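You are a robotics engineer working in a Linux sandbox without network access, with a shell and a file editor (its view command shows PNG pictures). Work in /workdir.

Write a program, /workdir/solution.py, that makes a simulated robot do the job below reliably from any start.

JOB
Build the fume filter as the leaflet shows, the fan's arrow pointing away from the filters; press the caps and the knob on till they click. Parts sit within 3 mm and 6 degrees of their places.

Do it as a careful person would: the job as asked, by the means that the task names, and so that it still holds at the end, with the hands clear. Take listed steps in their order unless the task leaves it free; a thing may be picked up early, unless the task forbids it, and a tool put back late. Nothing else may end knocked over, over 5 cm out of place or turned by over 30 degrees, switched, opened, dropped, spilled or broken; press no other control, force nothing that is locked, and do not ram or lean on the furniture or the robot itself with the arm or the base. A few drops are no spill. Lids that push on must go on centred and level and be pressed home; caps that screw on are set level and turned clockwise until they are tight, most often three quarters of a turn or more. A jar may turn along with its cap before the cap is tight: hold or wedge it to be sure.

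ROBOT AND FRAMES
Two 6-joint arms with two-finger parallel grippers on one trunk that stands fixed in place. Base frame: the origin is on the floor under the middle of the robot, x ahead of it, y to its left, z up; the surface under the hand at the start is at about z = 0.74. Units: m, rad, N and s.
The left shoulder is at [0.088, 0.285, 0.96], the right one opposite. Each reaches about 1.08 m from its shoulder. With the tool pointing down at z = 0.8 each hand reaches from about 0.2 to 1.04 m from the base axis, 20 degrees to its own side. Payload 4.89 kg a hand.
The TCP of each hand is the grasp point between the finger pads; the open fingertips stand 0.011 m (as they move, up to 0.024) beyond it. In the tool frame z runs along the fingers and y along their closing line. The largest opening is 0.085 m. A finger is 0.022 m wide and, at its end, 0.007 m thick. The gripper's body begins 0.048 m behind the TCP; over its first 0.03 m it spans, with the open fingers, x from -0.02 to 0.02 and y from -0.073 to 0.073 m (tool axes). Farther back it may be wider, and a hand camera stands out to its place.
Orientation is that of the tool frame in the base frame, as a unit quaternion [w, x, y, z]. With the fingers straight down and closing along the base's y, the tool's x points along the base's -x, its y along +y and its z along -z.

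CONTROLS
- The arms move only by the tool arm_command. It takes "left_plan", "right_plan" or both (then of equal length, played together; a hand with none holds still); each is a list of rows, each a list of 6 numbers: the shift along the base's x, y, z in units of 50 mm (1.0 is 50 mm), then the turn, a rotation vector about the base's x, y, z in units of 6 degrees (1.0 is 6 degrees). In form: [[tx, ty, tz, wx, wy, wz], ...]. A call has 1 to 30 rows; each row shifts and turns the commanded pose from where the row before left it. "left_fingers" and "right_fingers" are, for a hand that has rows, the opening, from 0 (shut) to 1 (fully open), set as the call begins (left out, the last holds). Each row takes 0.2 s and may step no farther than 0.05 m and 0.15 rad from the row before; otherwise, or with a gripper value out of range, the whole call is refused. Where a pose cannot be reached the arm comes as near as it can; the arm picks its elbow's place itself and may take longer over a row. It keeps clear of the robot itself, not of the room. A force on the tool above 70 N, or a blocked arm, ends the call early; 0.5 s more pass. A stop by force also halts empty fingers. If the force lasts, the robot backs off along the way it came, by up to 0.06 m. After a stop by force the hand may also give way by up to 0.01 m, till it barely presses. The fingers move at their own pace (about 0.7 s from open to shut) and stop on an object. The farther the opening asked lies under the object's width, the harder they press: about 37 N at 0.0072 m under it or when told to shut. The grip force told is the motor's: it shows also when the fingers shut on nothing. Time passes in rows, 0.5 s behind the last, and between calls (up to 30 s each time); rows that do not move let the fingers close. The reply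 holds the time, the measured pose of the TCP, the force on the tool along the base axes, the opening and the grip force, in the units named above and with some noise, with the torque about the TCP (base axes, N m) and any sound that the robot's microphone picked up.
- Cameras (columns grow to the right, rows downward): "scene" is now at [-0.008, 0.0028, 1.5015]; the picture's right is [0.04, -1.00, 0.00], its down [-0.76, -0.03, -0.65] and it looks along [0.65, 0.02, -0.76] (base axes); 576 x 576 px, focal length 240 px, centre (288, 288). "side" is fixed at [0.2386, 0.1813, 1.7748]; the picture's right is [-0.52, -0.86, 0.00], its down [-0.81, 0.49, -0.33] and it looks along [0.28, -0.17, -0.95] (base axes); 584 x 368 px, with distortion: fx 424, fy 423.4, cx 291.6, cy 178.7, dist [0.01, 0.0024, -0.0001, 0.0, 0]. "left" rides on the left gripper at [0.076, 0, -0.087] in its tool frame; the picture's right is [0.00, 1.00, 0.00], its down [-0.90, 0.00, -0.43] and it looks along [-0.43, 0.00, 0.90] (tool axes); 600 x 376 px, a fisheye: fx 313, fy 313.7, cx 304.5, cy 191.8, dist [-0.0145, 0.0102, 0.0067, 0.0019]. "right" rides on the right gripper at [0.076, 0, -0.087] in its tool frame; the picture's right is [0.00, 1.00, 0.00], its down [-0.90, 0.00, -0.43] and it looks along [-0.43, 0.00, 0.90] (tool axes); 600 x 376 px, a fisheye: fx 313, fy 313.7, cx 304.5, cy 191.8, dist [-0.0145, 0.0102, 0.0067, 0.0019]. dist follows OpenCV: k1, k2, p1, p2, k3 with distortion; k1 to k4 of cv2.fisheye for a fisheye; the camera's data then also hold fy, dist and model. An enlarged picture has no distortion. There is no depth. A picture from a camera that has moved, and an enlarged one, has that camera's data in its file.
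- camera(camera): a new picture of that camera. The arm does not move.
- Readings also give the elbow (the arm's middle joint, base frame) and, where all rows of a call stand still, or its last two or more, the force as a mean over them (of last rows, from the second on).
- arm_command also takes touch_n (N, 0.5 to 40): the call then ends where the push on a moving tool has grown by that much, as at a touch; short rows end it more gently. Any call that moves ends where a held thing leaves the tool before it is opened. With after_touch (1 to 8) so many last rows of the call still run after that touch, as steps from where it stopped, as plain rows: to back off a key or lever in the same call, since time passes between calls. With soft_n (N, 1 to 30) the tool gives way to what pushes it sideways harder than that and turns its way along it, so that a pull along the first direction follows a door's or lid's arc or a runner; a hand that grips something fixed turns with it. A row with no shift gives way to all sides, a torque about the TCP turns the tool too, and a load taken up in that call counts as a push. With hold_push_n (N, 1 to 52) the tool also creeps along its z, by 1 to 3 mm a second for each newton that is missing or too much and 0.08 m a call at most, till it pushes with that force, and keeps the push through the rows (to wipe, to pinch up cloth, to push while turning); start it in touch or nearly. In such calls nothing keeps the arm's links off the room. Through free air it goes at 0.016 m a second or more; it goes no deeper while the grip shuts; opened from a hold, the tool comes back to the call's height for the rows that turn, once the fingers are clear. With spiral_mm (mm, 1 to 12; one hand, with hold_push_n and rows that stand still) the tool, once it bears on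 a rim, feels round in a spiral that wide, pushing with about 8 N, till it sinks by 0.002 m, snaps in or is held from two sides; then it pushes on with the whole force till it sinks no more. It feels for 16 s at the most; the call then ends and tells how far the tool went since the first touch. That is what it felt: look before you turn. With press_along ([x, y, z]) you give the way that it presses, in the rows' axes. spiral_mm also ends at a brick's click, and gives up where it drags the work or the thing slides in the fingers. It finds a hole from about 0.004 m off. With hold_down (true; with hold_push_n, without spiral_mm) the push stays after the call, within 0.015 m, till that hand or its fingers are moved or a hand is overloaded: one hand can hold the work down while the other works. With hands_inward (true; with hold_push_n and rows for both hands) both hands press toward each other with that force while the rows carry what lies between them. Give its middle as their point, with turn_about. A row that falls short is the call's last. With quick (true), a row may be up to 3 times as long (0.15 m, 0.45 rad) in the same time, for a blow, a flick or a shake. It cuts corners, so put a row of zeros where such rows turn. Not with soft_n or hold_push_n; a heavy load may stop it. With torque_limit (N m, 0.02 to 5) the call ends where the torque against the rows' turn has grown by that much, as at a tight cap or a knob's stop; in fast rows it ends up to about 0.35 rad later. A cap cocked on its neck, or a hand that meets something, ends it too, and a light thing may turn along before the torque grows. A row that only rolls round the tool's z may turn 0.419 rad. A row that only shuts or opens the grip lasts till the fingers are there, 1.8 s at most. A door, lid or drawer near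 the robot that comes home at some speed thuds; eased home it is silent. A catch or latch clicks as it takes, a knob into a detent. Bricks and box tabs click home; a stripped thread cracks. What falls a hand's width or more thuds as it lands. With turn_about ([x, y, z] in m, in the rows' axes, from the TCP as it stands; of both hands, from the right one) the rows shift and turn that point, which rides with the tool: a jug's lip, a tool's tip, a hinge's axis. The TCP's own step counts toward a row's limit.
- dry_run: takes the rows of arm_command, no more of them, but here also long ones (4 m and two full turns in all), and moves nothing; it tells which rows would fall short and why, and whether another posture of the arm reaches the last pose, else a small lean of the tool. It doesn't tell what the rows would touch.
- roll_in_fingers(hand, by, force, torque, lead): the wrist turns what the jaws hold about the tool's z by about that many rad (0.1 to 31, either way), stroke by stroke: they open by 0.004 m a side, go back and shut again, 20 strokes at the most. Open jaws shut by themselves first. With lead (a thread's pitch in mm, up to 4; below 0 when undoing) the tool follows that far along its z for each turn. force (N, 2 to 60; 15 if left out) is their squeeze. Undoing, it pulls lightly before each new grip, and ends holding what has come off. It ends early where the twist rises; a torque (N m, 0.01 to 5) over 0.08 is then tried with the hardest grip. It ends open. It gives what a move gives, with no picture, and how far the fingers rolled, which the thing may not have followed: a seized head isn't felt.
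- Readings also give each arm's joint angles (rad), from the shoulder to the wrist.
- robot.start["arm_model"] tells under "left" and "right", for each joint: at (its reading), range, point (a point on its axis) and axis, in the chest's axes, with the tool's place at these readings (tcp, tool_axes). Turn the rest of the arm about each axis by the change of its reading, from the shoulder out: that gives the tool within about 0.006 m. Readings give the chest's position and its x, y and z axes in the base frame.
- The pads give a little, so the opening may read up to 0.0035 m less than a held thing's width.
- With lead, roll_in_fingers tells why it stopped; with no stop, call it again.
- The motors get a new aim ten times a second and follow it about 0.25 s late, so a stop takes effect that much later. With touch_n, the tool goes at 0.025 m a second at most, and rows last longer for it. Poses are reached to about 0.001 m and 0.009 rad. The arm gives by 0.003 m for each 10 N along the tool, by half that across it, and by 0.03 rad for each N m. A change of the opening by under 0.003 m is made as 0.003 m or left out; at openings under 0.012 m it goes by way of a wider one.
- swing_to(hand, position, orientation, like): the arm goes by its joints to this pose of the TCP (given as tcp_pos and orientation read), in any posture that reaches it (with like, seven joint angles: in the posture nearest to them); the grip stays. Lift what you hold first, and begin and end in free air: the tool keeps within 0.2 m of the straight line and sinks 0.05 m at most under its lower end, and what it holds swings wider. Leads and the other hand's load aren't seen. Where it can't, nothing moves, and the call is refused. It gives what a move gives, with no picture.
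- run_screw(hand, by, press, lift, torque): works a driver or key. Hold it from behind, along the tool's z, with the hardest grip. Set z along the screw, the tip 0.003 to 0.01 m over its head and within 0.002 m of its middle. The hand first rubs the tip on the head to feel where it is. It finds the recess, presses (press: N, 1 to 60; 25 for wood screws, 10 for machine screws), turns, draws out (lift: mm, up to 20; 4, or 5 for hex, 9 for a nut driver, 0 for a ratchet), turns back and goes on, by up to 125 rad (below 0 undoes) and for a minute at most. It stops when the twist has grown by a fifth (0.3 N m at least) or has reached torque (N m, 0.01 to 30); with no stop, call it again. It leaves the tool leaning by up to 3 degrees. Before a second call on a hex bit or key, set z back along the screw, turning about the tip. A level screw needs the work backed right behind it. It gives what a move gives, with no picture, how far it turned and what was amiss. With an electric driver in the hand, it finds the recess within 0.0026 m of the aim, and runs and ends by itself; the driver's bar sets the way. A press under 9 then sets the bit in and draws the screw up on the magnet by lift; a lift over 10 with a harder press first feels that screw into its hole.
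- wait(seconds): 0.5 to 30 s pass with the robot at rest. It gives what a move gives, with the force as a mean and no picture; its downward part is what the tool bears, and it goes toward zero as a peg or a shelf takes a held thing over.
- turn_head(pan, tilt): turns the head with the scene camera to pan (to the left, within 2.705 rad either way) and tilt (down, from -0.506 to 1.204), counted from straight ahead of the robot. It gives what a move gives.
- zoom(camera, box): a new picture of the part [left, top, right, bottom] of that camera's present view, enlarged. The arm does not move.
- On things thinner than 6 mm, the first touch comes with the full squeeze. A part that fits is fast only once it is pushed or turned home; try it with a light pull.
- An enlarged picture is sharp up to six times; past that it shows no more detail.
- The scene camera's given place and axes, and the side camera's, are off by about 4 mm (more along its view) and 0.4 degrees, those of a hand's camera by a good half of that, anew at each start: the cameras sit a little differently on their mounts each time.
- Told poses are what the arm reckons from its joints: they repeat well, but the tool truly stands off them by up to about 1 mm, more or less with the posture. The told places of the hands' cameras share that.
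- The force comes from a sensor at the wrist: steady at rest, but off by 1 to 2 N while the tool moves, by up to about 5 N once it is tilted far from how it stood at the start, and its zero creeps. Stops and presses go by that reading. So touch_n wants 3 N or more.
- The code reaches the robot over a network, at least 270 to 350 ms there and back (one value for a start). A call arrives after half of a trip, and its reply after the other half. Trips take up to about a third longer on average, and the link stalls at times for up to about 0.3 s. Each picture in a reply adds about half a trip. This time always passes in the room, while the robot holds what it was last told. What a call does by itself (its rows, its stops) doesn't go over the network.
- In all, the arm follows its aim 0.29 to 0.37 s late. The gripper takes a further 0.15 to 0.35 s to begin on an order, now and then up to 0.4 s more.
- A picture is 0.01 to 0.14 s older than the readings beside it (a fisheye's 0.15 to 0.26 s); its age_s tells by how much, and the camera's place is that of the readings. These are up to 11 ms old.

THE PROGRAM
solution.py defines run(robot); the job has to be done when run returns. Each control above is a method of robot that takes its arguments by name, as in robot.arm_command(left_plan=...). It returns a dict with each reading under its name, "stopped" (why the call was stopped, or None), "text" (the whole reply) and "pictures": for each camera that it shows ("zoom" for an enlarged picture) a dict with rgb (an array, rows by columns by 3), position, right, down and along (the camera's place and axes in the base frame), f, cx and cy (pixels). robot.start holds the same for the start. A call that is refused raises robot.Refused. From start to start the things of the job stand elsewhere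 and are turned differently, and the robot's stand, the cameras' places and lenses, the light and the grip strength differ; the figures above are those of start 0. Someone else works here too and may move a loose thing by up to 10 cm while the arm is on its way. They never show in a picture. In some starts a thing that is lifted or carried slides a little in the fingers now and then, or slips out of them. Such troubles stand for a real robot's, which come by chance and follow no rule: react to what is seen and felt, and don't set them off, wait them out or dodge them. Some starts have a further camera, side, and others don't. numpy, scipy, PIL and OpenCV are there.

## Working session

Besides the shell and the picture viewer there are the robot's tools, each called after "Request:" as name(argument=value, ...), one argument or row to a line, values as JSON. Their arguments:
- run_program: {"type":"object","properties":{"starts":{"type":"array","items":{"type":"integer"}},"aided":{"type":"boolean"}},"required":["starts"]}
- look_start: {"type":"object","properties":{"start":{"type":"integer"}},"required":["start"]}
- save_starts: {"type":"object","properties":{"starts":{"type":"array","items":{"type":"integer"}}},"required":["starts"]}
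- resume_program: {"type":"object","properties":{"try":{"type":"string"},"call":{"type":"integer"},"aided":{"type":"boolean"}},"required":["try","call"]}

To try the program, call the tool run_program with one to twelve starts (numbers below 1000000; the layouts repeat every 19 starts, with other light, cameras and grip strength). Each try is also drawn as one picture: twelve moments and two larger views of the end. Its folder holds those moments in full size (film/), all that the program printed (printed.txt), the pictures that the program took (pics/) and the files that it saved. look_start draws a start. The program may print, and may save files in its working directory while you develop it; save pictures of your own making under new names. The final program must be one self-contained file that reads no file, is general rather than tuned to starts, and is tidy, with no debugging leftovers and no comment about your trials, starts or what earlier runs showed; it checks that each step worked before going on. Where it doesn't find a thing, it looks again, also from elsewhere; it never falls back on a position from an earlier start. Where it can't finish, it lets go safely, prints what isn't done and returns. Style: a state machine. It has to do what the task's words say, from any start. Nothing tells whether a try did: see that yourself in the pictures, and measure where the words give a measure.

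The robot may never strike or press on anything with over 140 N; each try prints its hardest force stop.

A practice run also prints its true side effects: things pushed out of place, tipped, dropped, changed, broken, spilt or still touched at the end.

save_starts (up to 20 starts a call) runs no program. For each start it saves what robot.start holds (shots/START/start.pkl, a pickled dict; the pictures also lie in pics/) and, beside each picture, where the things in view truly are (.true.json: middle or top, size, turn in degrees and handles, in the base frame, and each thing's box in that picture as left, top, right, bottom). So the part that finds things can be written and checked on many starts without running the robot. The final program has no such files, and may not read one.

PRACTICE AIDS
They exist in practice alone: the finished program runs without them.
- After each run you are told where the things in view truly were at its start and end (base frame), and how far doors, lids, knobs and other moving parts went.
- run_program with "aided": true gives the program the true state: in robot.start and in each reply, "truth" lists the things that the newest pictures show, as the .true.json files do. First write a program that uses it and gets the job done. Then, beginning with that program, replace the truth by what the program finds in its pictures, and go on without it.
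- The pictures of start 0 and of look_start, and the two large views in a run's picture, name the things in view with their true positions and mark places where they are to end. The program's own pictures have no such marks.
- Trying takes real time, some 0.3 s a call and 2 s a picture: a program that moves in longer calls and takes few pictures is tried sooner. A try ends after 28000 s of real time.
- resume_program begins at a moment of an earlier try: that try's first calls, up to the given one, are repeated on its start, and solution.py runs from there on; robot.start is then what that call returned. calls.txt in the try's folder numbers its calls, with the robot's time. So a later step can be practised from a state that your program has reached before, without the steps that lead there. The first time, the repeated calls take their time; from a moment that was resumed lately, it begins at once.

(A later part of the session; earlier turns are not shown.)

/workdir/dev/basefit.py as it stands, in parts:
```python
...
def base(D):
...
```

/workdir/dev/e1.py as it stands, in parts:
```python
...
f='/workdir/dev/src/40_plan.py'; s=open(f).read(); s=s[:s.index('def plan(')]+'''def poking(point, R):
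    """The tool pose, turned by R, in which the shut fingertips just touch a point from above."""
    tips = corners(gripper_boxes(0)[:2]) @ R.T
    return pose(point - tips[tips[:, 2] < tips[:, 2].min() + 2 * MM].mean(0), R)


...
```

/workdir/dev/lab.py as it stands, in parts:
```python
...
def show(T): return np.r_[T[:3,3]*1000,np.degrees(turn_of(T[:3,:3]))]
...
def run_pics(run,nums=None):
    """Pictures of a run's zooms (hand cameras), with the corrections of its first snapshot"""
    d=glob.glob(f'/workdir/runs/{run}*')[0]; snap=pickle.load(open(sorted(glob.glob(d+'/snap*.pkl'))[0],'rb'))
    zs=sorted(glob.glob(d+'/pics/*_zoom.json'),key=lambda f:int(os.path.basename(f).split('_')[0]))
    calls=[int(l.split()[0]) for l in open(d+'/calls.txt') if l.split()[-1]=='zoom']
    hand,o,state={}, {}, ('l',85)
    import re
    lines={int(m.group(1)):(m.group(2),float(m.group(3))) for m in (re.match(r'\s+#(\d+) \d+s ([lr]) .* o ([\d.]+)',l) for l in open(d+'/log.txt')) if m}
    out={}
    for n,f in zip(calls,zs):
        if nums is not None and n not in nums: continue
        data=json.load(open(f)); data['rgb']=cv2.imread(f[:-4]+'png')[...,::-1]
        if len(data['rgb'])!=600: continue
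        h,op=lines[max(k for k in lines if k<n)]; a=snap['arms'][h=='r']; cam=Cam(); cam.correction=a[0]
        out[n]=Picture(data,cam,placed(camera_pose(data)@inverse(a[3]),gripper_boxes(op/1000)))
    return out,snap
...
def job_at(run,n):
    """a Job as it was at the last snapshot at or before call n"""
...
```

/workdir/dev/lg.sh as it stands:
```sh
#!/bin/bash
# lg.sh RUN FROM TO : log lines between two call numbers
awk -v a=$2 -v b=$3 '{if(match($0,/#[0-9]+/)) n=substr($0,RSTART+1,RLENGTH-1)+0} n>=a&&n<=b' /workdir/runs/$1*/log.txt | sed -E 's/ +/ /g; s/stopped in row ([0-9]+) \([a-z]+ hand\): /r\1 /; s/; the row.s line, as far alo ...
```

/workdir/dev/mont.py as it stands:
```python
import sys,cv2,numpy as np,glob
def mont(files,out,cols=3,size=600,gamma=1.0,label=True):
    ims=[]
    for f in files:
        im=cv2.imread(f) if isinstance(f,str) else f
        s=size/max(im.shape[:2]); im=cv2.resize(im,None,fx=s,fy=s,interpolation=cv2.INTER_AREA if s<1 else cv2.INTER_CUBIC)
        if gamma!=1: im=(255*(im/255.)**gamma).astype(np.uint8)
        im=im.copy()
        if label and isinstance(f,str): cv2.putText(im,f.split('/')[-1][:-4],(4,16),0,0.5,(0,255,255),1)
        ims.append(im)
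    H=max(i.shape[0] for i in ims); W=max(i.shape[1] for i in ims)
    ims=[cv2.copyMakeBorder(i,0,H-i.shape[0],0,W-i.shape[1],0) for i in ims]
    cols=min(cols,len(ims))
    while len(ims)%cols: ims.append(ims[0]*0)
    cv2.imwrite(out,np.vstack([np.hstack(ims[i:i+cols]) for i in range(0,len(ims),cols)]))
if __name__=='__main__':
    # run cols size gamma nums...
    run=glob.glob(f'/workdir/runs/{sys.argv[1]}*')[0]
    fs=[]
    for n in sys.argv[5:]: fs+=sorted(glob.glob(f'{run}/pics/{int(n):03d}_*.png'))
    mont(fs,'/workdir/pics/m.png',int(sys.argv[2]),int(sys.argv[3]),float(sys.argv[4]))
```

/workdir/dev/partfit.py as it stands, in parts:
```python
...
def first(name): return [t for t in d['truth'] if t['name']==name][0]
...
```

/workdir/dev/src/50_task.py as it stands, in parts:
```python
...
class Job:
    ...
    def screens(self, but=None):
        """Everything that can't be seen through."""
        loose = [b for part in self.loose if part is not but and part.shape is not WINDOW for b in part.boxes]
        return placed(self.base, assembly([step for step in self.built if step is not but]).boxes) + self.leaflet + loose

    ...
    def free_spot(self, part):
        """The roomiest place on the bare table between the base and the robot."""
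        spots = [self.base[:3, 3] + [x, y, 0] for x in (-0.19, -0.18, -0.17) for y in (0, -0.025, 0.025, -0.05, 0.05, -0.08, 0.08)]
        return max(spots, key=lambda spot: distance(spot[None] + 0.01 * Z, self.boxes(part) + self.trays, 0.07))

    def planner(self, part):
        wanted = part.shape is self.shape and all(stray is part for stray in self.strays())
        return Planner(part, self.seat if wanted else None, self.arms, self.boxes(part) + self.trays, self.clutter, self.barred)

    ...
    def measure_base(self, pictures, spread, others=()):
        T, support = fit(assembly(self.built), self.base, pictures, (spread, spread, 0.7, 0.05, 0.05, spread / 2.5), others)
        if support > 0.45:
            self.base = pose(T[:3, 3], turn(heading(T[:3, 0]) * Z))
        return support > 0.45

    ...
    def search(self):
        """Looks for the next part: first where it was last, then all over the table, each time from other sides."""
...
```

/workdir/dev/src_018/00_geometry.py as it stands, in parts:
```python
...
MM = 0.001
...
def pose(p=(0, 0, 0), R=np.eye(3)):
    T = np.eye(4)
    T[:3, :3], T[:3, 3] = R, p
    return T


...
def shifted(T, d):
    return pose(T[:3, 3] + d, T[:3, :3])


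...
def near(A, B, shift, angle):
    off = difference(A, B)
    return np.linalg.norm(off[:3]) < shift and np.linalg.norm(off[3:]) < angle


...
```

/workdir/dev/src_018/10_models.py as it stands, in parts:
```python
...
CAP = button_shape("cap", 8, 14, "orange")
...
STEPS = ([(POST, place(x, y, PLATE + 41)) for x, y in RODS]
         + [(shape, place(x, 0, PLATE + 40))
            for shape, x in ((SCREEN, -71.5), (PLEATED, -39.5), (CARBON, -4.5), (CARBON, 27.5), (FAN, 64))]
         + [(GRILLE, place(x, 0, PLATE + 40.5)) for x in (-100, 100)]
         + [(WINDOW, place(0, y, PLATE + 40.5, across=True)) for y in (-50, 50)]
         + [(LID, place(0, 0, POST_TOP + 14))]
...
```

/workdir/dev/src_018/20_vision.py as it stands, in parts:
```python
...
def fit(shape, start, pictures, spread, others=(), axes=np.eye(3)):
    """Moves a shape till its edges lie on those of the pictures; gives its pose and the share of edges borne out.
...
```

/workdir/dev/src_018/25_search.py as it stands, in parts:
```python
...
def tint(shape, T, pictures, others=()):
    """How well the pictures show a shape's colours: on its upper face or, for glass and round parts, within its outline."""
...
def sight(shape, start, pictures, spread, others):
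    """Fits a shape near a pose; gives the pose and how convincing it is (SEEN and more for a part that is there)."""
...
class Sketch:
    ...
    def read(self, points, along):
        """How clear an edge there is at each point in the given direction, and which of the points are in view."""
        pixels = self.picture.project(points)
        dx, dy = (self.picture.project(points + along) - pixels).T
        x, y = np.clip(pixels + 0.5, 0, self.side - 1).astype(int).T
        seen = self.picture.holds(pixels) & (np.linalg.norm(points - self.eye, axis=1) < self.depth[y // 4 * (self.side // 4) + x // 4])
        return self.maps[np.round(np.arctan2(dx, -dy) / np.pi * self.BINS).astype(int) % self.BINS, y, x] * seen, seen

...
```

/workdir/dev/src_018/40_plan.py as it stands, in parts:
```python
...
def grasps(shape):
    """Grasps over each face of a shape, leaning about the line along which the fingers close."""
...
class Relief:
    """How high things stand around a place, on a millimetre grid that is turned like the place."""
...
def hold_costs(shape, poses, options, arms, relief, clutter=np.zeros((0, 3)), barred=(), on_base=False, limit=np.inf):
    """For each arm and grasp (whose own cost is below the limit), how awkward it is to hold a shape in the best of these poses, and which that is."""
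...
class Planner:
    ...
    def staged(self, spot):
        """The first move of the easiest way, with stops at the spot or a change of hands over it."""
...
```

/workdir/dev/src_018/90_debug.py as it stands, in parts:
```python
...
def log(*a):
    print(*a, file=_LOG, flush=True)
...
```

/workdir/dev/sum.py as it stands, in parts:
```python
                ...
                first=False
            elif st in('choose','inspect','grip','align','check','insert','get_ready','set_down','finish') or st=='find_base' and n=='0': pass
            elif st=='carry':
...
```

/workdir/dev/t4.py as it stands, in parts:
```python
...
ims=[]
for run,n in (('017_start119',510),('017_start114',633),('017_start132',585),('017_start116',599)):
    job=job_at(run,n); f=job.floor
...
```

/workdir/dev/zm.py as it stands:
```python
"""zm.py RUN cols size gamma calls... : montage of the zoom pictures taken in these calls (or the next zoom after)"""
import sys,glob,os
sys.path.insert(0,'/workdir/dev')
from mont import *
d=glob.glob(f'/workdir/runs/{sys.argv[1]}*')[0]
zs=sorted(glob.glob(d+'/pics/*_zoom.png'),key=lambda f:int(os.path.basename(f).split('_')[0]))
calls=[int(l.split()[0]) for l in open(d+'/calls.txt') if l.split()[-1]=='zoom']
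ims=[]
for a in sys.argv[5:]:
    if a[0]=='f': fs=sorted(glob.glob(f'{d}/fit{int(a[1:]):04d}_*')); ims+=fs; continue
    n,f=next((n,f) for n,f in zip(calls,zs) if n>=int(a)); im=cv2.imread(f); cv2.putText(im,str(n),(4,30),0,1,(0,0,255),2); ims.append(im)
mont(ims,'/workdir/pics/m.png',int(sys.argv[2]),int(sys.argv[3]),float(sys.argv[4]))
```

```bash
cd /workdir; cat > dev/margins.py <<'E'
import sys,glob,re
rows=[]
for d in sorted(glob.glob('/workdir/runs/01[4-9]*')+glob.glob('/workdir/runs/02*')):
    try: L=open(d+'/log.txt').read().split('\n')
    except: continue
    st='';cur=None
    for l in L:
        m=re.match(r'(\w+) \[(\d+) ?(.*?)\] #(\d+) (\d+)s cpu (\d+) ?(.*)',l)
        if m:
            st,k,name,n,t,cpu,ex=m.groups()
            if cur and st in('release','carry','recover','put_back') and cur.get('ins'):
                rows.append((name,d[-12:],n,cur,st,ex)); cur=None
            if st=='insert' and cur: cur['ins']=1
        elif l.startswith('    fit#') and 'assembly' not in l and st=='align':
            q=float(re.search(r'q=([\d.]+)',l).group(1)); v=[float(x) for x in l[l.index('[')+1:l.index(']')].replace('-',' -').split()]
            if 's=0.6' in l: cur=dict(q=q,v=v,f=[])
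            elif cur: v[2]+=7*len(cur['f']); cur['f'].append((q,v))
for name,d,n,c,st,ex in sorted(rows,key=lambda r:r[0]):
    if not c['f']: continue
    q,v=max(c['f'],key=lambda f:f[0]); dv=[a-b for a,b in zip(v,c['v'])]
    if -0.005<q-c['q']<=0.061 and (abs(dv[2])>1.3 or abs(dv[0])>1 or abs(dv[4])>1): print(f"{name[-8:]:8} {d} #{n} q{c['q']:.2f} +{q-c['q']:.2f} dx{dv[0]:.1f} dz{dv[2]:.1f} r{dv[4]:.1f} agree {sum(abs(f[1][2]-v[2])<.7 for f in c['f'])} -> {st} {ex[7:12]}")
print(len(rows))
E
python3 dev/margins.py
```

```text
cap      016_start107 #687 q0.68 +0.02 dx-0.8 dz1.4 r1.6 agree 2 -> release -2.6
cap      017_start114 #692 q0.73 +0.06 dx0.5 dz-0.9 r-1.4 agree 2 -> release -2.0
cap      018_start137 #610 q0.81 +0.04 dx0.3 dz-0.3 r1.1 agree 2 -> release -3.5
cassette 017_start120 #232 q0.93 +0.00 dx-2.4 dz0.5 r0.0 agree 3 -> release 0.4
cassette 018_start136 #243 q0.95 +0.01 dx-1.2 dz0.2 r0.0 agree 2 -> release 0.2
t screen 018_start138 #175 q0.98 +0.00 dx-1.2 dz0.1 r-0.0 agree 3 -> release -0.2
d grille 017_start119 #310 q0.80 +0.05 dx-2.9 dz3.7 r3.3 agree 1 -> release -2.7
d grille 017_start124 #419 q0.86 +0.02 dx-2.3 dz0.1 r-0.2 agree 3 -> release 0.8
d grille 018_start137 #335 q0.84 +0.04 dx-0.6 dz2.6 r0.3 agree 3 -> carry 96.9
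d grille 018_start137 #345 q0.83 +0.05 dx-0.6 dz2.6 r0.3 agree 3 -> recover 58.1 
d grille 018_start137 #385 q0.89 +0.02 dx-0.6 dz2.5 r0.3 agree 3 -> carry 96.5
d grille 018_start137 #400 q0.88 +0.02 dx-0.6 dz2.6 r0.3 agree 3 -> carry 96.5
d grille 018_start137 #413 q0.88 +0.02 dx-0.7 dz2.7 r0.3 agree 3 -> carry 97.1
d grille 018_start137 #427 q0.87 +0.05 dx-0.7 dz2.9 r0.4 agree 3 -> put_back 
d grille 018_start142 #366 q0.83 +0.03 dx-0.6 dz2.3 r0.2 agree 2 -> carry 96.8
d grille 018_start142 #379 q0.83 +0.01 dx-0.5 dz2.3 r0.2 agree 2 -> carry 96.5
d grille 018_start142 #398 q0.84 +0.00 dx-0.5 dz2.0 r0.2 agree 2 -> carry 96.5
d grille 018_start142 #414 q0.84 +0.02 dx-0.5 dz2.2 r0.2 agree 2 -> release 2.5
d grille 018_start149 #402 q0.82 +0.01 dx1.0 dz-2.7 r-0.2 agree 1 -> release -2.4
fan      018_start140 #289 q0.94 +0.04 dx-1.0 dz-0.6 r-1.8 agree 2 -> release -0.2
knob     018_start137 #770 q0.67 +0.01 dx-1.6 dz0.6 r0.0 agree 2 -> release -3.9
d filter 017_start121 #230 q0.96 +0.00 dx-1.2 dz0.4 r0.1 agree 3 -> release -0.4
post     /014_start74 #59 q0.80 +0.00 dx-1.4 dz0.5 r0.1 agree 1 -> release 0.1
post     /015_start83 #56 q0.87 +0.00 dx-1.2 dz0.1 r0.0 agree 3 -> release 0.0
post     /015_start83 #138 q0.77 +0.01 dx-2.3 dz1.9 r0.7 agree 2 -> release 0.2
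post     /016_start97 #173 q0.80 +0.00 dx-0.9 dz1.4 r0.4 agree 2 -> release 0.4
post     017_start115 #123 q0.85 +0.00 dx-1.3 dz0.2 r0.0 agree 3 -> release 0.5
post     017_start119 #93 q0.86 +0.01 dx-1.3 dz0.4 r0.1 agree 3 -> release 0.4
post     017_start120 #158 q0.77 +0.03 dx-1.0 dz1.6 r0.5 agree 3 -> release 0.3
post     017_start121 #66 q0.88 +0.01 dx-1.4 dz0.3 r0.1 agree 3 -> release 0.1
post     017_start132 #66 q0.83 +0.05 dx-2.6 dz0.6 r0.2 agree 3 -> release -0.2
post     018_start137 #149 q0.76 +0.02 dx-1.1 dz1.7 r0.5 agree 3 -> release 0.4
post     018_start142 #176 q0.76 +0.03 dx-1.5 dz2.3 r0.8 agree 3 -> release 0.6
post     018_start151 #154 q0.86 +0.01 dx-5.0 dz1.2 r0.2 agree 2 -> release 0.3
e window 016_start103 #455 q0.71 +0.00 dx2.5 dz0.2 r0.0 agree 3 -> release 20.4
e window 017_start132 #416 q0.66 +0.01 dx-6.5 dz1.6 r0.0 agree 1 -> release 19.8
e window 018_start139 #377 q0.60 +0.01 dx-2.5 dz0.1 r-0.0 agree 3 -> release 21.3
636
```

```bash
cd /workdir; for k in window grille post lid cassette screen filter fan; do echo -n "$k: "; python3 dev/sum.py 01 v | grep -a " $k #" | grep -o "\(h[-0-9.]*\|\]\) c\.[0-9]*" | sed 's/^h[-0-9.]* c//; s/\] c/R/' | sort | uniq -c | awk '{printf "%s:%s ",$2,$1}'; echo; done
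cat > /tmp/a.py <<'E'
from lab import *
import re
for run in ['018_start133','017_start114','017_start116','017_start119','017_start124','017_start125','017_start132','018_start140','018_start143','018_start142','018_start137']:
    d=glob.glob(f'/workdir/runs/{run}*')[0]; L=open(d+'/log.txt').read().split('\n'); done=0
    for i,l in enumerate(L):
        m=re.match(r'search \[(\d+) .*?\] #(\d+)',l)
        if not m or not 10<=int(m.group(1))<=12: continue
        n=int(m.group(2)); s=next(x for x in L[i:] if 'stock' in x or x.startswith('find_base'))
        if 'stock' not in s: continue
        c=np.array(s[s.index('[')+1:s.index(']')].replace('-',' -').split(),float)/1000
        job=job_at(run,n)
        if np.linalg.norm(c[:2]-job.base[:2,3])>0.15: continue
        P,_=run_pics(run,range(n+1,n+9)); P=[P[k] for k in sorted(P)][:3]; job.measure_base(P,5)
        out=[]
        for shape,at in STEPS[9:13]:
            T=job.base@at; step=next((s for s in job.built if near(s[1],at,.01,4)),None)
            F,q=fit(shape,T,P,(.6,.6,.3,.4,.4,.6),job.screens(step)); _,mer=sight(shape,T,P,(.6,.6,.3,.4,.4,.6),job.screens(step))
            out.append(f"{shape.name[-6:]}{'B' if step else '-'} q{q:.2f} m{mer:.2f} t{tint(shape,F,P,job.screens(step)):.2f}")
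        print(run[-3:],n,' | '.join(out)); done+=1
        if done>2: break
E
dev/py /tmp/a.py
```

```text
window: 
grille: 
post: 
lid: 
cassette: 
screen: 
filter: 
fan: 
133 373 grilleB q0.90 m0.90 t0.98 | grilleB q0.86 m0.86 t1.00 | window- q0.25 m0.10 t0.25 | window- q0.80 m1.00 t1.48
133 456 grilleB q0.94 m0.94 t0.98 | grilleB q0.97 m0.97 t1.00 | window- q0.25 m0.08 t0.19 | window- q0.81 m1.01 t1.48
133 537 grilleB q0.93 m0.93 t0.98 | grilleB q0.87 m0.87 t1.00 | window- q0.25 m0.10 t0.25 | window- q0.77 m0.96 t1.48
125 346 grille- q0.31 m0.31 t0.86 | grilleB q0.00 m0.00 t0.00 | window- q0.19 m0.00 t0.00 | window- q0.31 m0.02 t0.06
137 434 grille- q0.25 m0.03 t0.10 | grilleB q0.00 m0.00 t0.00 | window- q0.22 m0.09 t0.27 | window- q0.41 m0.28 t0.75Traceback (most recent call last):
  File "/workdir/dev/sum.py", line 35, in <module>
    if q>max(base+.06,.45):
             ^^^^
NameError: name 'base' is not defined. Did you mean: 'False'?
Traceback (most recent call last):
  File "/workdir/dev/sum.py", line 35, in <module>
    if q>max(base+.06,.45):
             ^^^^
NameError: name 'base' is not defined. Did you mean: 'False'?
Traceback (most recent call last):
  File "/workdir/dev/sum.py", line 35, in <module>
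    if q>max(base+.06,.45):
             ^^^^
NameError: name 'base' is not defined. Did you mean: 'False'?
Traceback (most recent call last):
  File "/workdir/dev/sum.py", line 35, in <module>
    if q>max(base+.06,.45):
             ^^^^
NameError: name 'base' is not defined. Did you mean: 'False'?
Traceback (most recent call last):
  File "/workdir/dev/sum.py", line 35, in <module>
    if q>max(base+.06,.45):
             ^^^^
NameError: name 'base' is not defined. Did you mean: 'False'?
Traceback (most recent call last):
  File "/workdir/dev/sum.py", line 35, in <module>
    if q>max(base+.06,.45):
             ^^^^
NameError: name 'base' is not defined. Did you mean: 'False'?
Traceback (most recent call last):
  File "/workdir/dev/sum.py", line 35, in <module>
    if q>max(base+.06,.45):
             ^^^^
NameError: name 'base' is not defined. Did you mean: 'False'?
Traceback (most recent call last):
  File "/workdir/dev/sum.py", line 35, in <module>
    if q>max(base+.06,.45):
             ^^^^
NameError: name 'base' is not defined. Did you mean: 'False'?
```

```bash
cd /workdir; dev/lg.sh 018_start150 509 720 175 | grep -a "^approach\|stock\|merit\|TOUCH\|^grip\|^set_down\|^shove\|^put" | cut -c1-175 | head -90
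```

```text
 merit=0.89
approach [17 cap] #511 1228s cpu 163 left cost 7.0 final True tilt 0 of cap way [-0.148, -0.286] at [774. 342. 756. 0. 0. -0.]
 #513 1238s l 25r touch_n=5 [ 774.1 342.1 785. ] F [-0.2 0.1 0.9] o 27.0 r24 TOUCH 
 merit=0.91
approach [17 cap] #517 1247s cpu 167 left cost 7.2 final True tilt 0 of cap way [-0.148, -0.287] at [774. 343. 756. 0. -0. 89.]
 #519 1258s l 25r touch_n=5 [ 774.6 343.1 785.2] F [-0.4 -0.1 0.6] o 27.0 r24 TOUCH 
 merit=0.85
approach [17 cap] #523 1266s cpu 172 left cost 11.6 final Drag tilt 36 of cap way [-0.022, -0.013] at [774. 343. 756. 0. 0. -1.]
shove [17 cap] #525 1280s cpu 172 
 stock [ 752. 330. 756.] new: cap 0.70 [774, 343, 756, 0, 0, 0] gone: [] moved: []
 merit=0.92
approach [17 cap] #535 1308s cpu 178 left cost 9.1 final True tilt 0 of cap way [-0.148, -0.287] at [774. 343. 756. 0. -0. 30.]
 #537 1318s l 25r touch_n=5 [ 774.8 342.1 785. ] F [-0.4 0.8 0.1] o 27.4 r24 TOUCH 
 merit=0.83
approach [17 cap] #541 1327s cpu 182 left cost 9.1 final True tilt 0 of cap way [-0.148, -0.286] at [774. 342. 756. -0. -0. 119.]
 #544 1340s l 25r touch_n=5 [ 774.7 342.1 785.1] F [-0.1 -0.3 0. ] o 27.4 r24 TOUCH 
 merit=0.95
approach [17 cap] #548 1351s cpu 189 left cost 14.6 final Push tilt 20 of cap way [0.018, 0.018] at [774. 343. 756. 0. 0. -1.]
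shove [17 cap] #550 1364s cpu 189 
 #551 1366s l 10r touch_n=6 [ 761. 329.9 776.6] F [-0.7 0.4 -0.4] o 0.0 r5 TOUCH 
 stock [ 792. 360. 756.] new: cap 0.65 [777, 344, 756, 0, 0, 0] gone: [] moved: []
 merit=0.91
approach [17 cap] #561 1391s cpu 195 left cost 10.9 final True tilt 10 of cap way [-0.151, -0.288] at [777. 344. 756. -0. -0. 15.]
 #563 1402s l 25r touch_n=5 [ 780.5 344.6 786.6] F [-0.5 0.6 0.8] o 27.4 r24 TOUCH 
 merit=0.75
approach [17 cap] #567 1411s cpu 199 left cost 11.2 final True tilt 10 of cap way [-0.151, -0.288] at [777. 344. 756. 0. -0. -75.]
 #569 1422s l 25r touch_n=5 [ 776.8 346.9 786.2] F [ 0.1 0.8 -0.4] o 27.4 r24 TOUCH 
 merit=1.00
approach [17 cap] #573 1435s cpu 206 left cost 16.3 final Push tilt 20 of cap way [-0.024, -0.006] at [777. 344. 756. -0. -0. -0.]
 #575 1449s l 25r touch_n=5 [ 797.4 348. 785.1] F [-0.2 -2. -0.3] o 0.0 r24 TOUCH 
 merit=1.02
approach [17 cap] #579 1459s cpu 214 left cost 16.4 final Push tilt 20 of cap way [0.024, -0.006] at [777. 344. 756. -0. -0. -0.]
shove [17 cap] #581 1473s cpu 215 
 #582 1475s l 9r touch_n=6 [ 768.6 345.1 777.8] F [-0.1 0.5 -1.2] o 0.0 r6 TOUCH 
 stock [ 801. 337. 756.] new: cap 0.65 [787, 344, 756, 0, 0, 0] gone: [] moved: []
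 merit=0.69
approach [17 cap] #592 1498s cpu 221 left cost 10.9 final True tilt 10 of cap way [-0.161, -0.288] at [787. 344. 756. 0. 0. -75.]
 #594 1509s l 25r touch_n=5 [ 788.1 341.2 784.3] F [ 1.2 -0.8 0.7] o 27.7 r24 TOUCH 
 merit=0.79
approach [17 cap] #598 1518s cpu 225 left cost 12.2 final True tilt 10 of cap way [-0.161, -0.288] at [787. 344. 756. 0. -0. 165.]
 #601 1531s l 25r touch_n=5 [ 790.2 343.1 786.7] F [-0.5 0.3 0.4] o 27.4 r24 TOUCH 
 merit=0.87
approach [17 cap] #605 1543s cpu 232 left cost 14.7 final Drag tilt 20 of cap way [-0.025, 0.0] at [ 787. 344. 756. 0. 0. 0.]
 #608 1558s l 22r touch_n=5 [ 787.7 342.8 789.5] F [-0.5 0.8 0.5] o 0.0 r22 TOUCH 
shove [17 cap] #609 1559s cpu 232 
 stock [ 762. 344. 756.] new: cap 0.49 [780, 344, 758, 70, -58, 82] gone: [] moved: []
 merit=0.58
approach [17 cap] #619 1588s cpu 238 left cost 25.7 final False tilt 13 of cap way [-0.232, -0.228] at [779. 344. 757. 71. -58. 82.]
 #621 1601s l 25r touch_n=5 [ 775.3 347.7 785.4] F [-0.8 0.3 0.4] o 25.1 r24 TOUCH 
 merit=0.72
approach [17 cap] #625 1610s cpu 240 left cost 26.3 final False tilt 17 of cap way [-0.232, -0.227] at [779. 343. 757. 65. -63. 74.]
 #628 1623s l 25r touch_n=5 [ 779.6 349. 786.2] F [-0.5 -0.2 -0.2] o 27.0 r24 TOUCH 
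 merit=0.50
 stock [ 779. 343. 757.] new: cap 0.53 [779, 344, 759, -7, -62, -12] gone: [] moved: []
 merit=0.56
approach [17 cap] #641 1661s cpu 252 left cost 19.7 final Push tilt 20 of cap way [0.0, -0.025] at [779. 344. 759. -7. -57. -12.]
shove [17 cap] #643 1674s cpu 252 
 #644 1676s l 9r touch_n=6 [ 778.6 360.5 777.4] F [ 0.1 -0.7 -0.1] o 0.0 r4 TOUCH 
 stock [ 779. 319. 759.] new: cap 0.75 [772, 340, 757, 0, -90, 0] gone: [] moved: []
 merit=0.90
approach [17 cap] #654 1702s cpu 257 left cost 23.7 final False tilt 25 of cap way [-0.225, -0.223] at [772. 340. 757. 35. -85. -35.]
 #656 1713s l 25r touch_n=5 [ 772.1 329.5 777.7] F [ 0.3 0. 0.2] o 25.1 r25 TOUCH 
grip [17 cap] #657 1714s cpu 257 
set_down [17 cap] #660 1719s cpu 257 
 #664 1731s l 19r touch_n=4 [ 540.8 120.5 771.6] F [-0.2 0.4 -0.2] o 14.1 r17 TOUCH 
 merit=0.99
approach [17 cap] #669 1740s cpu 260 left cost 11.2 final False tilt 0 of cap way [-0.002, 0.002] at [549. 114. 748. 47. -81. 47.]
grip [17 cap] #671 1751s cpu 260 
set_down [17 cap] #674 1757s cpu 260 
 #678 1767s l 19r touch_n=4 [ 547.5 115.8 766.8] F [ 0.1 -0.2 -0.5] o 14.1 r17 TOUCH 
 merit=0.99
approach [17 cap] #683 1776s cpu 262 left cost 11.2 final False tilt 0 of cap way [-0.001, 0.002] at [548. 114. 748. 48. -81. 48.]
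grip [17 cap] #685 1787s cpu 262 
set_down [17 cap] #688 1792s cpu 262 
 #692 1803s l 19r touch_n=4 [ 547.7 116.8 766.4] F [ 0.1 -0.6 0.3] o 13.7 r18 TOUCH 
 merit=1.05
approach [17 cap] #697 1812s cpu 265 left cost 11.2 final False tilt 0 of cap way [0.002, 0.0] at [545. 116. 748. 47. -81. 47.]
grip [17 cap] #699 1823s cpu 265 
set_down [17 cap] #702 1829s cpu 265 
 #706 1839s l 19r touch_n=4 [ 548.1 116.3 766.3] F [ 0.4 -0.4 -0.4] o 14.1 r18 TOUCH 
 merit=1.04
approach [17 cap] #711 1848s cpu 268 left cost 11.2 final False tilt 0 of cap way [0.0, 0.001] at [547. 115. 748. 46. -81. 46.]
grip [17 cap] #713 1859s cpu 268 
set_down [17 cap] #716 1865s cpu 268 
 #720 1875s l 19r touch_n=4 [ 546.7 116.6 766.9] F [-0.1 -0.2 -0.4] o 14.1 r17 TOUCH 
```

```bash
cd /workdir; python3 dev/zm.py 018_start150 4 400 0.8 511 516 521 535 540 545 561 567 594 619 654 670
```

```text
(no output)
```

View /workdir/pics/m.png

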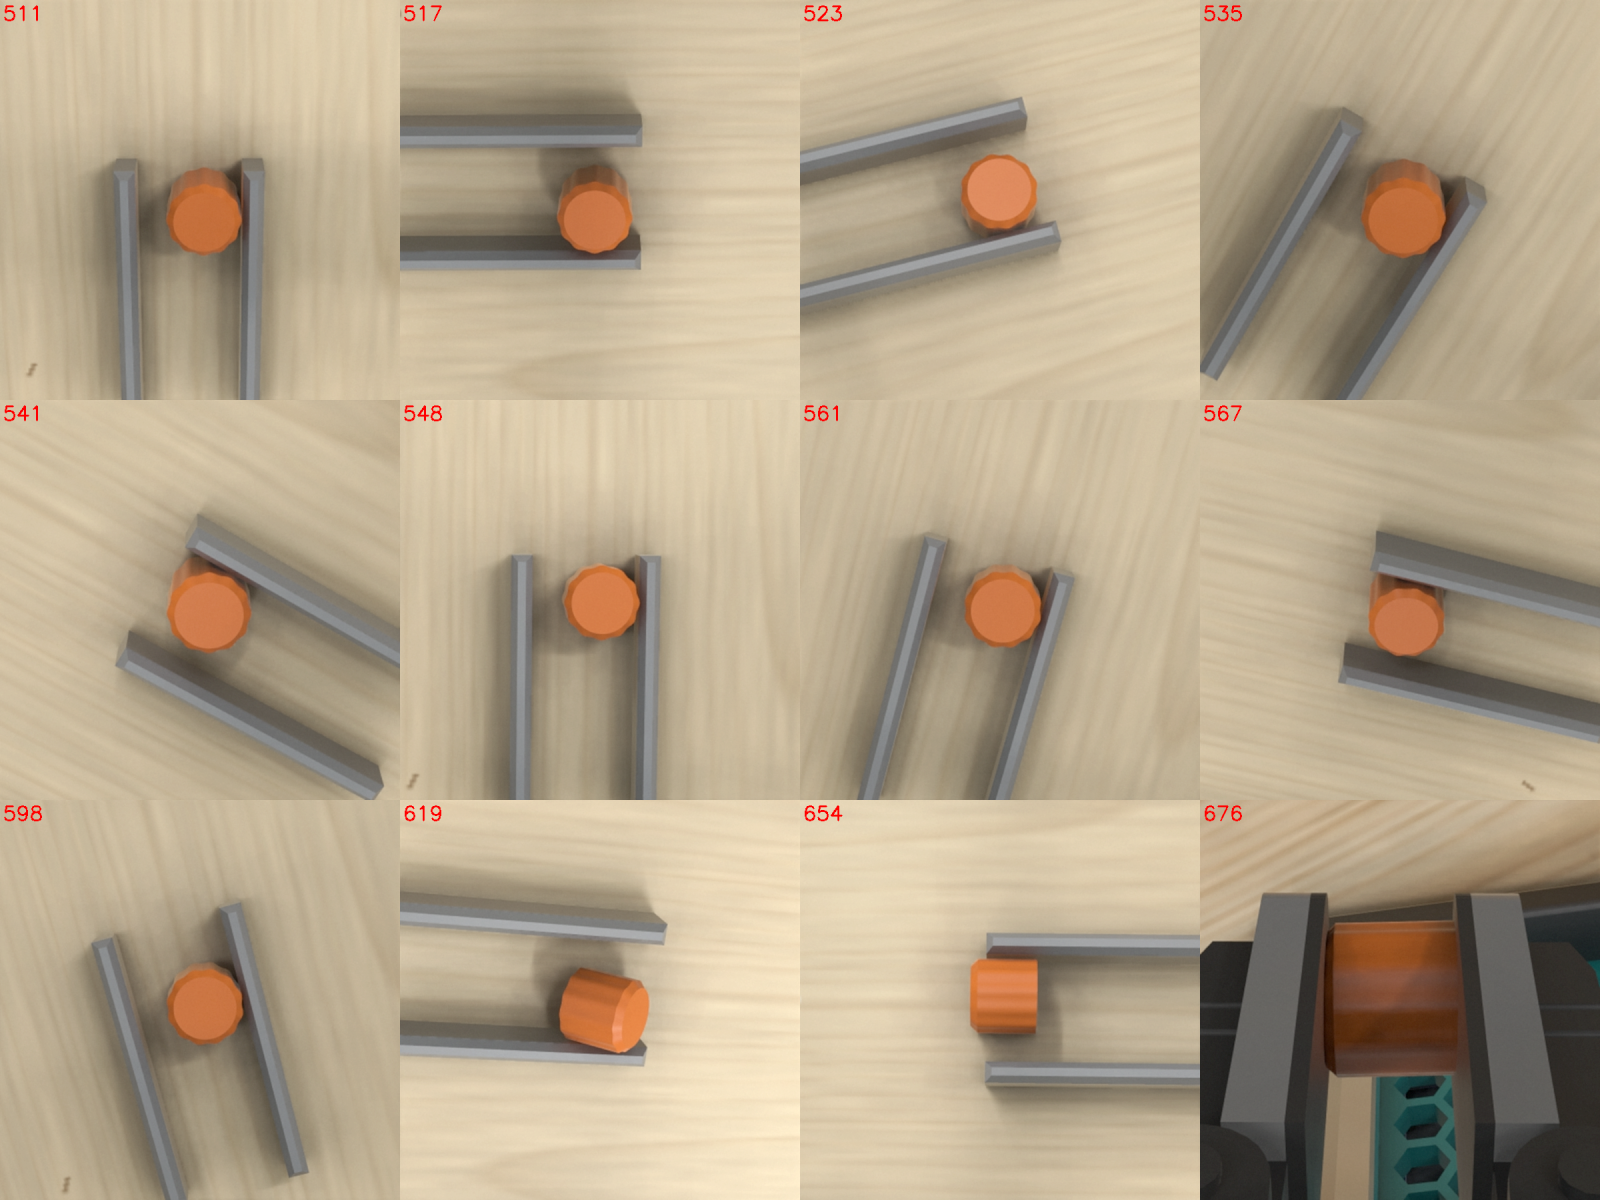

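```bash
cd /workdir; cat > /tmp/a.py <<'E'
from lab import *
job=job_at('018_start150',696); print(job.exact,len(job.clutter),len(job.barred))
part=[p for p in job.loose if p.shape is CAP][0]; print(show(part.pose),part.pose[:3,2])
pl=job.planner(part); spot=job.free_spot(part); print(spot,len(pl.clutter))
for j in (0,1): print([(k,round(c,1)) for k,c in enumerate(pl.first[j]) if np.isfinite(c)])
m=pl.staged(spot); print(m.cost,show(m.goal),m.goal[:3,2],pl.grasps.index(m.grasp))
rel=Relief(pose(spot),pl.others)
for T in (m.goal,shifted(m.goal,-5.5*MM*Z)):
    h=hold_costs(CAP,[T],pl.grasps,job.arms,rel)[0]
    print([(k,round(c,1)) for k,c in enumerate(h[0]) if np.isfinite(c)])
E
dev/py /tmp/a.py | sed 's/np.float64//g'
```

```text
False 3449 11
[548.03 116.43 748.    46.51 -81.01  46.51] [-0.5  -0.86  0.  ]
[0.55 0.12 0.74] 0
[(22, (0.8)), (23, (1.0)), (24, (1.0)), (26, (1.4)), (28, (1.9)), (30, (1.8)), (32, (2.7)), (33, (1.0)), (34, (1.1)), (35, (1.1)), (36, (1.4)), (38, (1.9)), (40, (1.8)), (42, (2.6)), (66, (1.0)), (67, (1.1)), (68, (1.1)), (69, (1.4)), (71, (1.9)), (73, (1.8)), (75, (2.6)), (77, (0.8)), (78, (1.0)), (79, (1.0)), (81, (1.4)), (83, (1.9)), (85, (1.8)), (87, (2.7)), (99, (0.0)), (100, (0.0)), (101, (0.1)), (102, (0.0)), (103, (0.0)), (104, (0.0)), (105, (0.0)), (106, (0.0)), (107, (0.0)), (108, (0.0)), (109, (0.0))]
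[(22, (0.9)), (23, (1.0)), (24, (1.0)), (26, (1.3)), (28, (1.8)), (30, (1.7)), (32, (2.6)), (33, (1.4)), (34, (1.5)), (35, (1.6)), (36, (1.9)), (38, (2.4)), (40, (2.3)), (42, (3.2)), (66, (1.4)), (67, (1.5)), (68, (1.6)), (69, (1.9)), (71, (2.4)), (73, (2.3)), (75, (3.2)), (77, (0.9)), (78, (1.0)), (79, (1.0)), (81, (1.3)), (83, (1.8)), (85, (1.7)), (87, (2.6)), (89, (0.6)), (90, (0.9)), (91, (0.5)), (92, (0.6)), (93, (0.6)), (94, (0.8)), (95, (0.5)), (96, (0.5)), (97, (0.7)), (98, (0.7)), (99, (0.2)), (100, (0.3)), (101, (0.4)), (102, (0.3)), (103, (0.3)), (104, (0.3)), (105, (0.2)), (106, (0.3)), (107, (0.3)), (108, (0.3)), (109, (0.2))]
11.155898685663834 [547.31 116.37 751.58  46.72 -80.93  46.72] [-0.5  -0.87  0.  ] 99
[(9, (2.7)), (22, (0.8)), (23, (1.0)), (24, (1.0)), (26, (1.4)), (28, (1.2)), (30, (1.8)), (32, (2.7)), (54, (2.6)), (66, (1.0)), (67, (1.1)), (68, (1.1)), (69, (1.4)), (71, (1.1)), (73, (1.8)), (75, (2.6)), (99, (0.0)), (100, (0.8)), (101, (0.1)), (103, (0.5)), (105, (1.0)), (107, (1.6))]
[(22, (0.8)), (23, (1.0)), (24, (1.0)), (26, (1.4)), (28, (1.2)), (66, (1.0)), (67, (1.1)), (68, (1.1)), (69, (1.4)), (71, (1.1)), (99, (0.0)), (100, (0.8)), (101, (0.1)), (103, (0.5)), (105, (1.0))]
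```

```bash
cd /workdir; dev/lg.sh 018_start137 654 770 175 | grep -a "^approach\|stock\|merit\|^put\|^recover" | cut -c1-175 | head -40; python3 dev/zm.py 018_start137 5 340 0.8 656 664 673 680 687 696 704 711 720 735
```

```text
 merit=0.10
 stock [ 667. 181. 751.] new: knob 0.61 [540, 285, 760, 79, -78, 64] gone: [] moved: []
 merit=0.13
 stock [ 540. 285. 760.] new: knob 0.82 [668, 179, 751, 69, -69, 69] gone: [] moved: []
 merit=0.79
approach [18 knob] #672 1550s cpu 194 left cost 13.1 final False tilt 10 of knob way [-0.138, -0.15] at [667. 179. 751. 69. -70. 69.]
 merit=0.29
 stock [ 529. 28. 751.] new: knob 0.81 [528, 26, 751, -48, -84, -46] gone: [] moved: []
 merit=0.55
approach [18 knob] #696 1623s cpu 208 right cost 8.3 final False tilt 45 of knob way [0.001, 0.002] at [528. 27. 751. -47. -81. -47.]
 merit=0.14
 stock [ 529. 30. 748.] new: knob 0.83 [528, 31, 748, -180, 0, 0] gone: [] moved: []
 merit=0.64
approach [18 knob] #721 1696s cpu 215 right cost 16.3 final False tilt 45 of knob way [-0.0, -0.0] at [ 529. 29. 748. -142. -111. -0.]
 merit=1.00
approach [18 knob] #737 1742s cpu 217 right cost 8.3 final False tilt 45 of knob way [0.0, -0.0] at [529. 29. 751. -90. -53. -90.]
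 merit=0.84
approach [18 knob] #751 1780s cpu 218 right cost 0.3 final True tilt 10 of knob way [0.104, -0.079] at [528. 28. 748. -0. -0. 30.]
```

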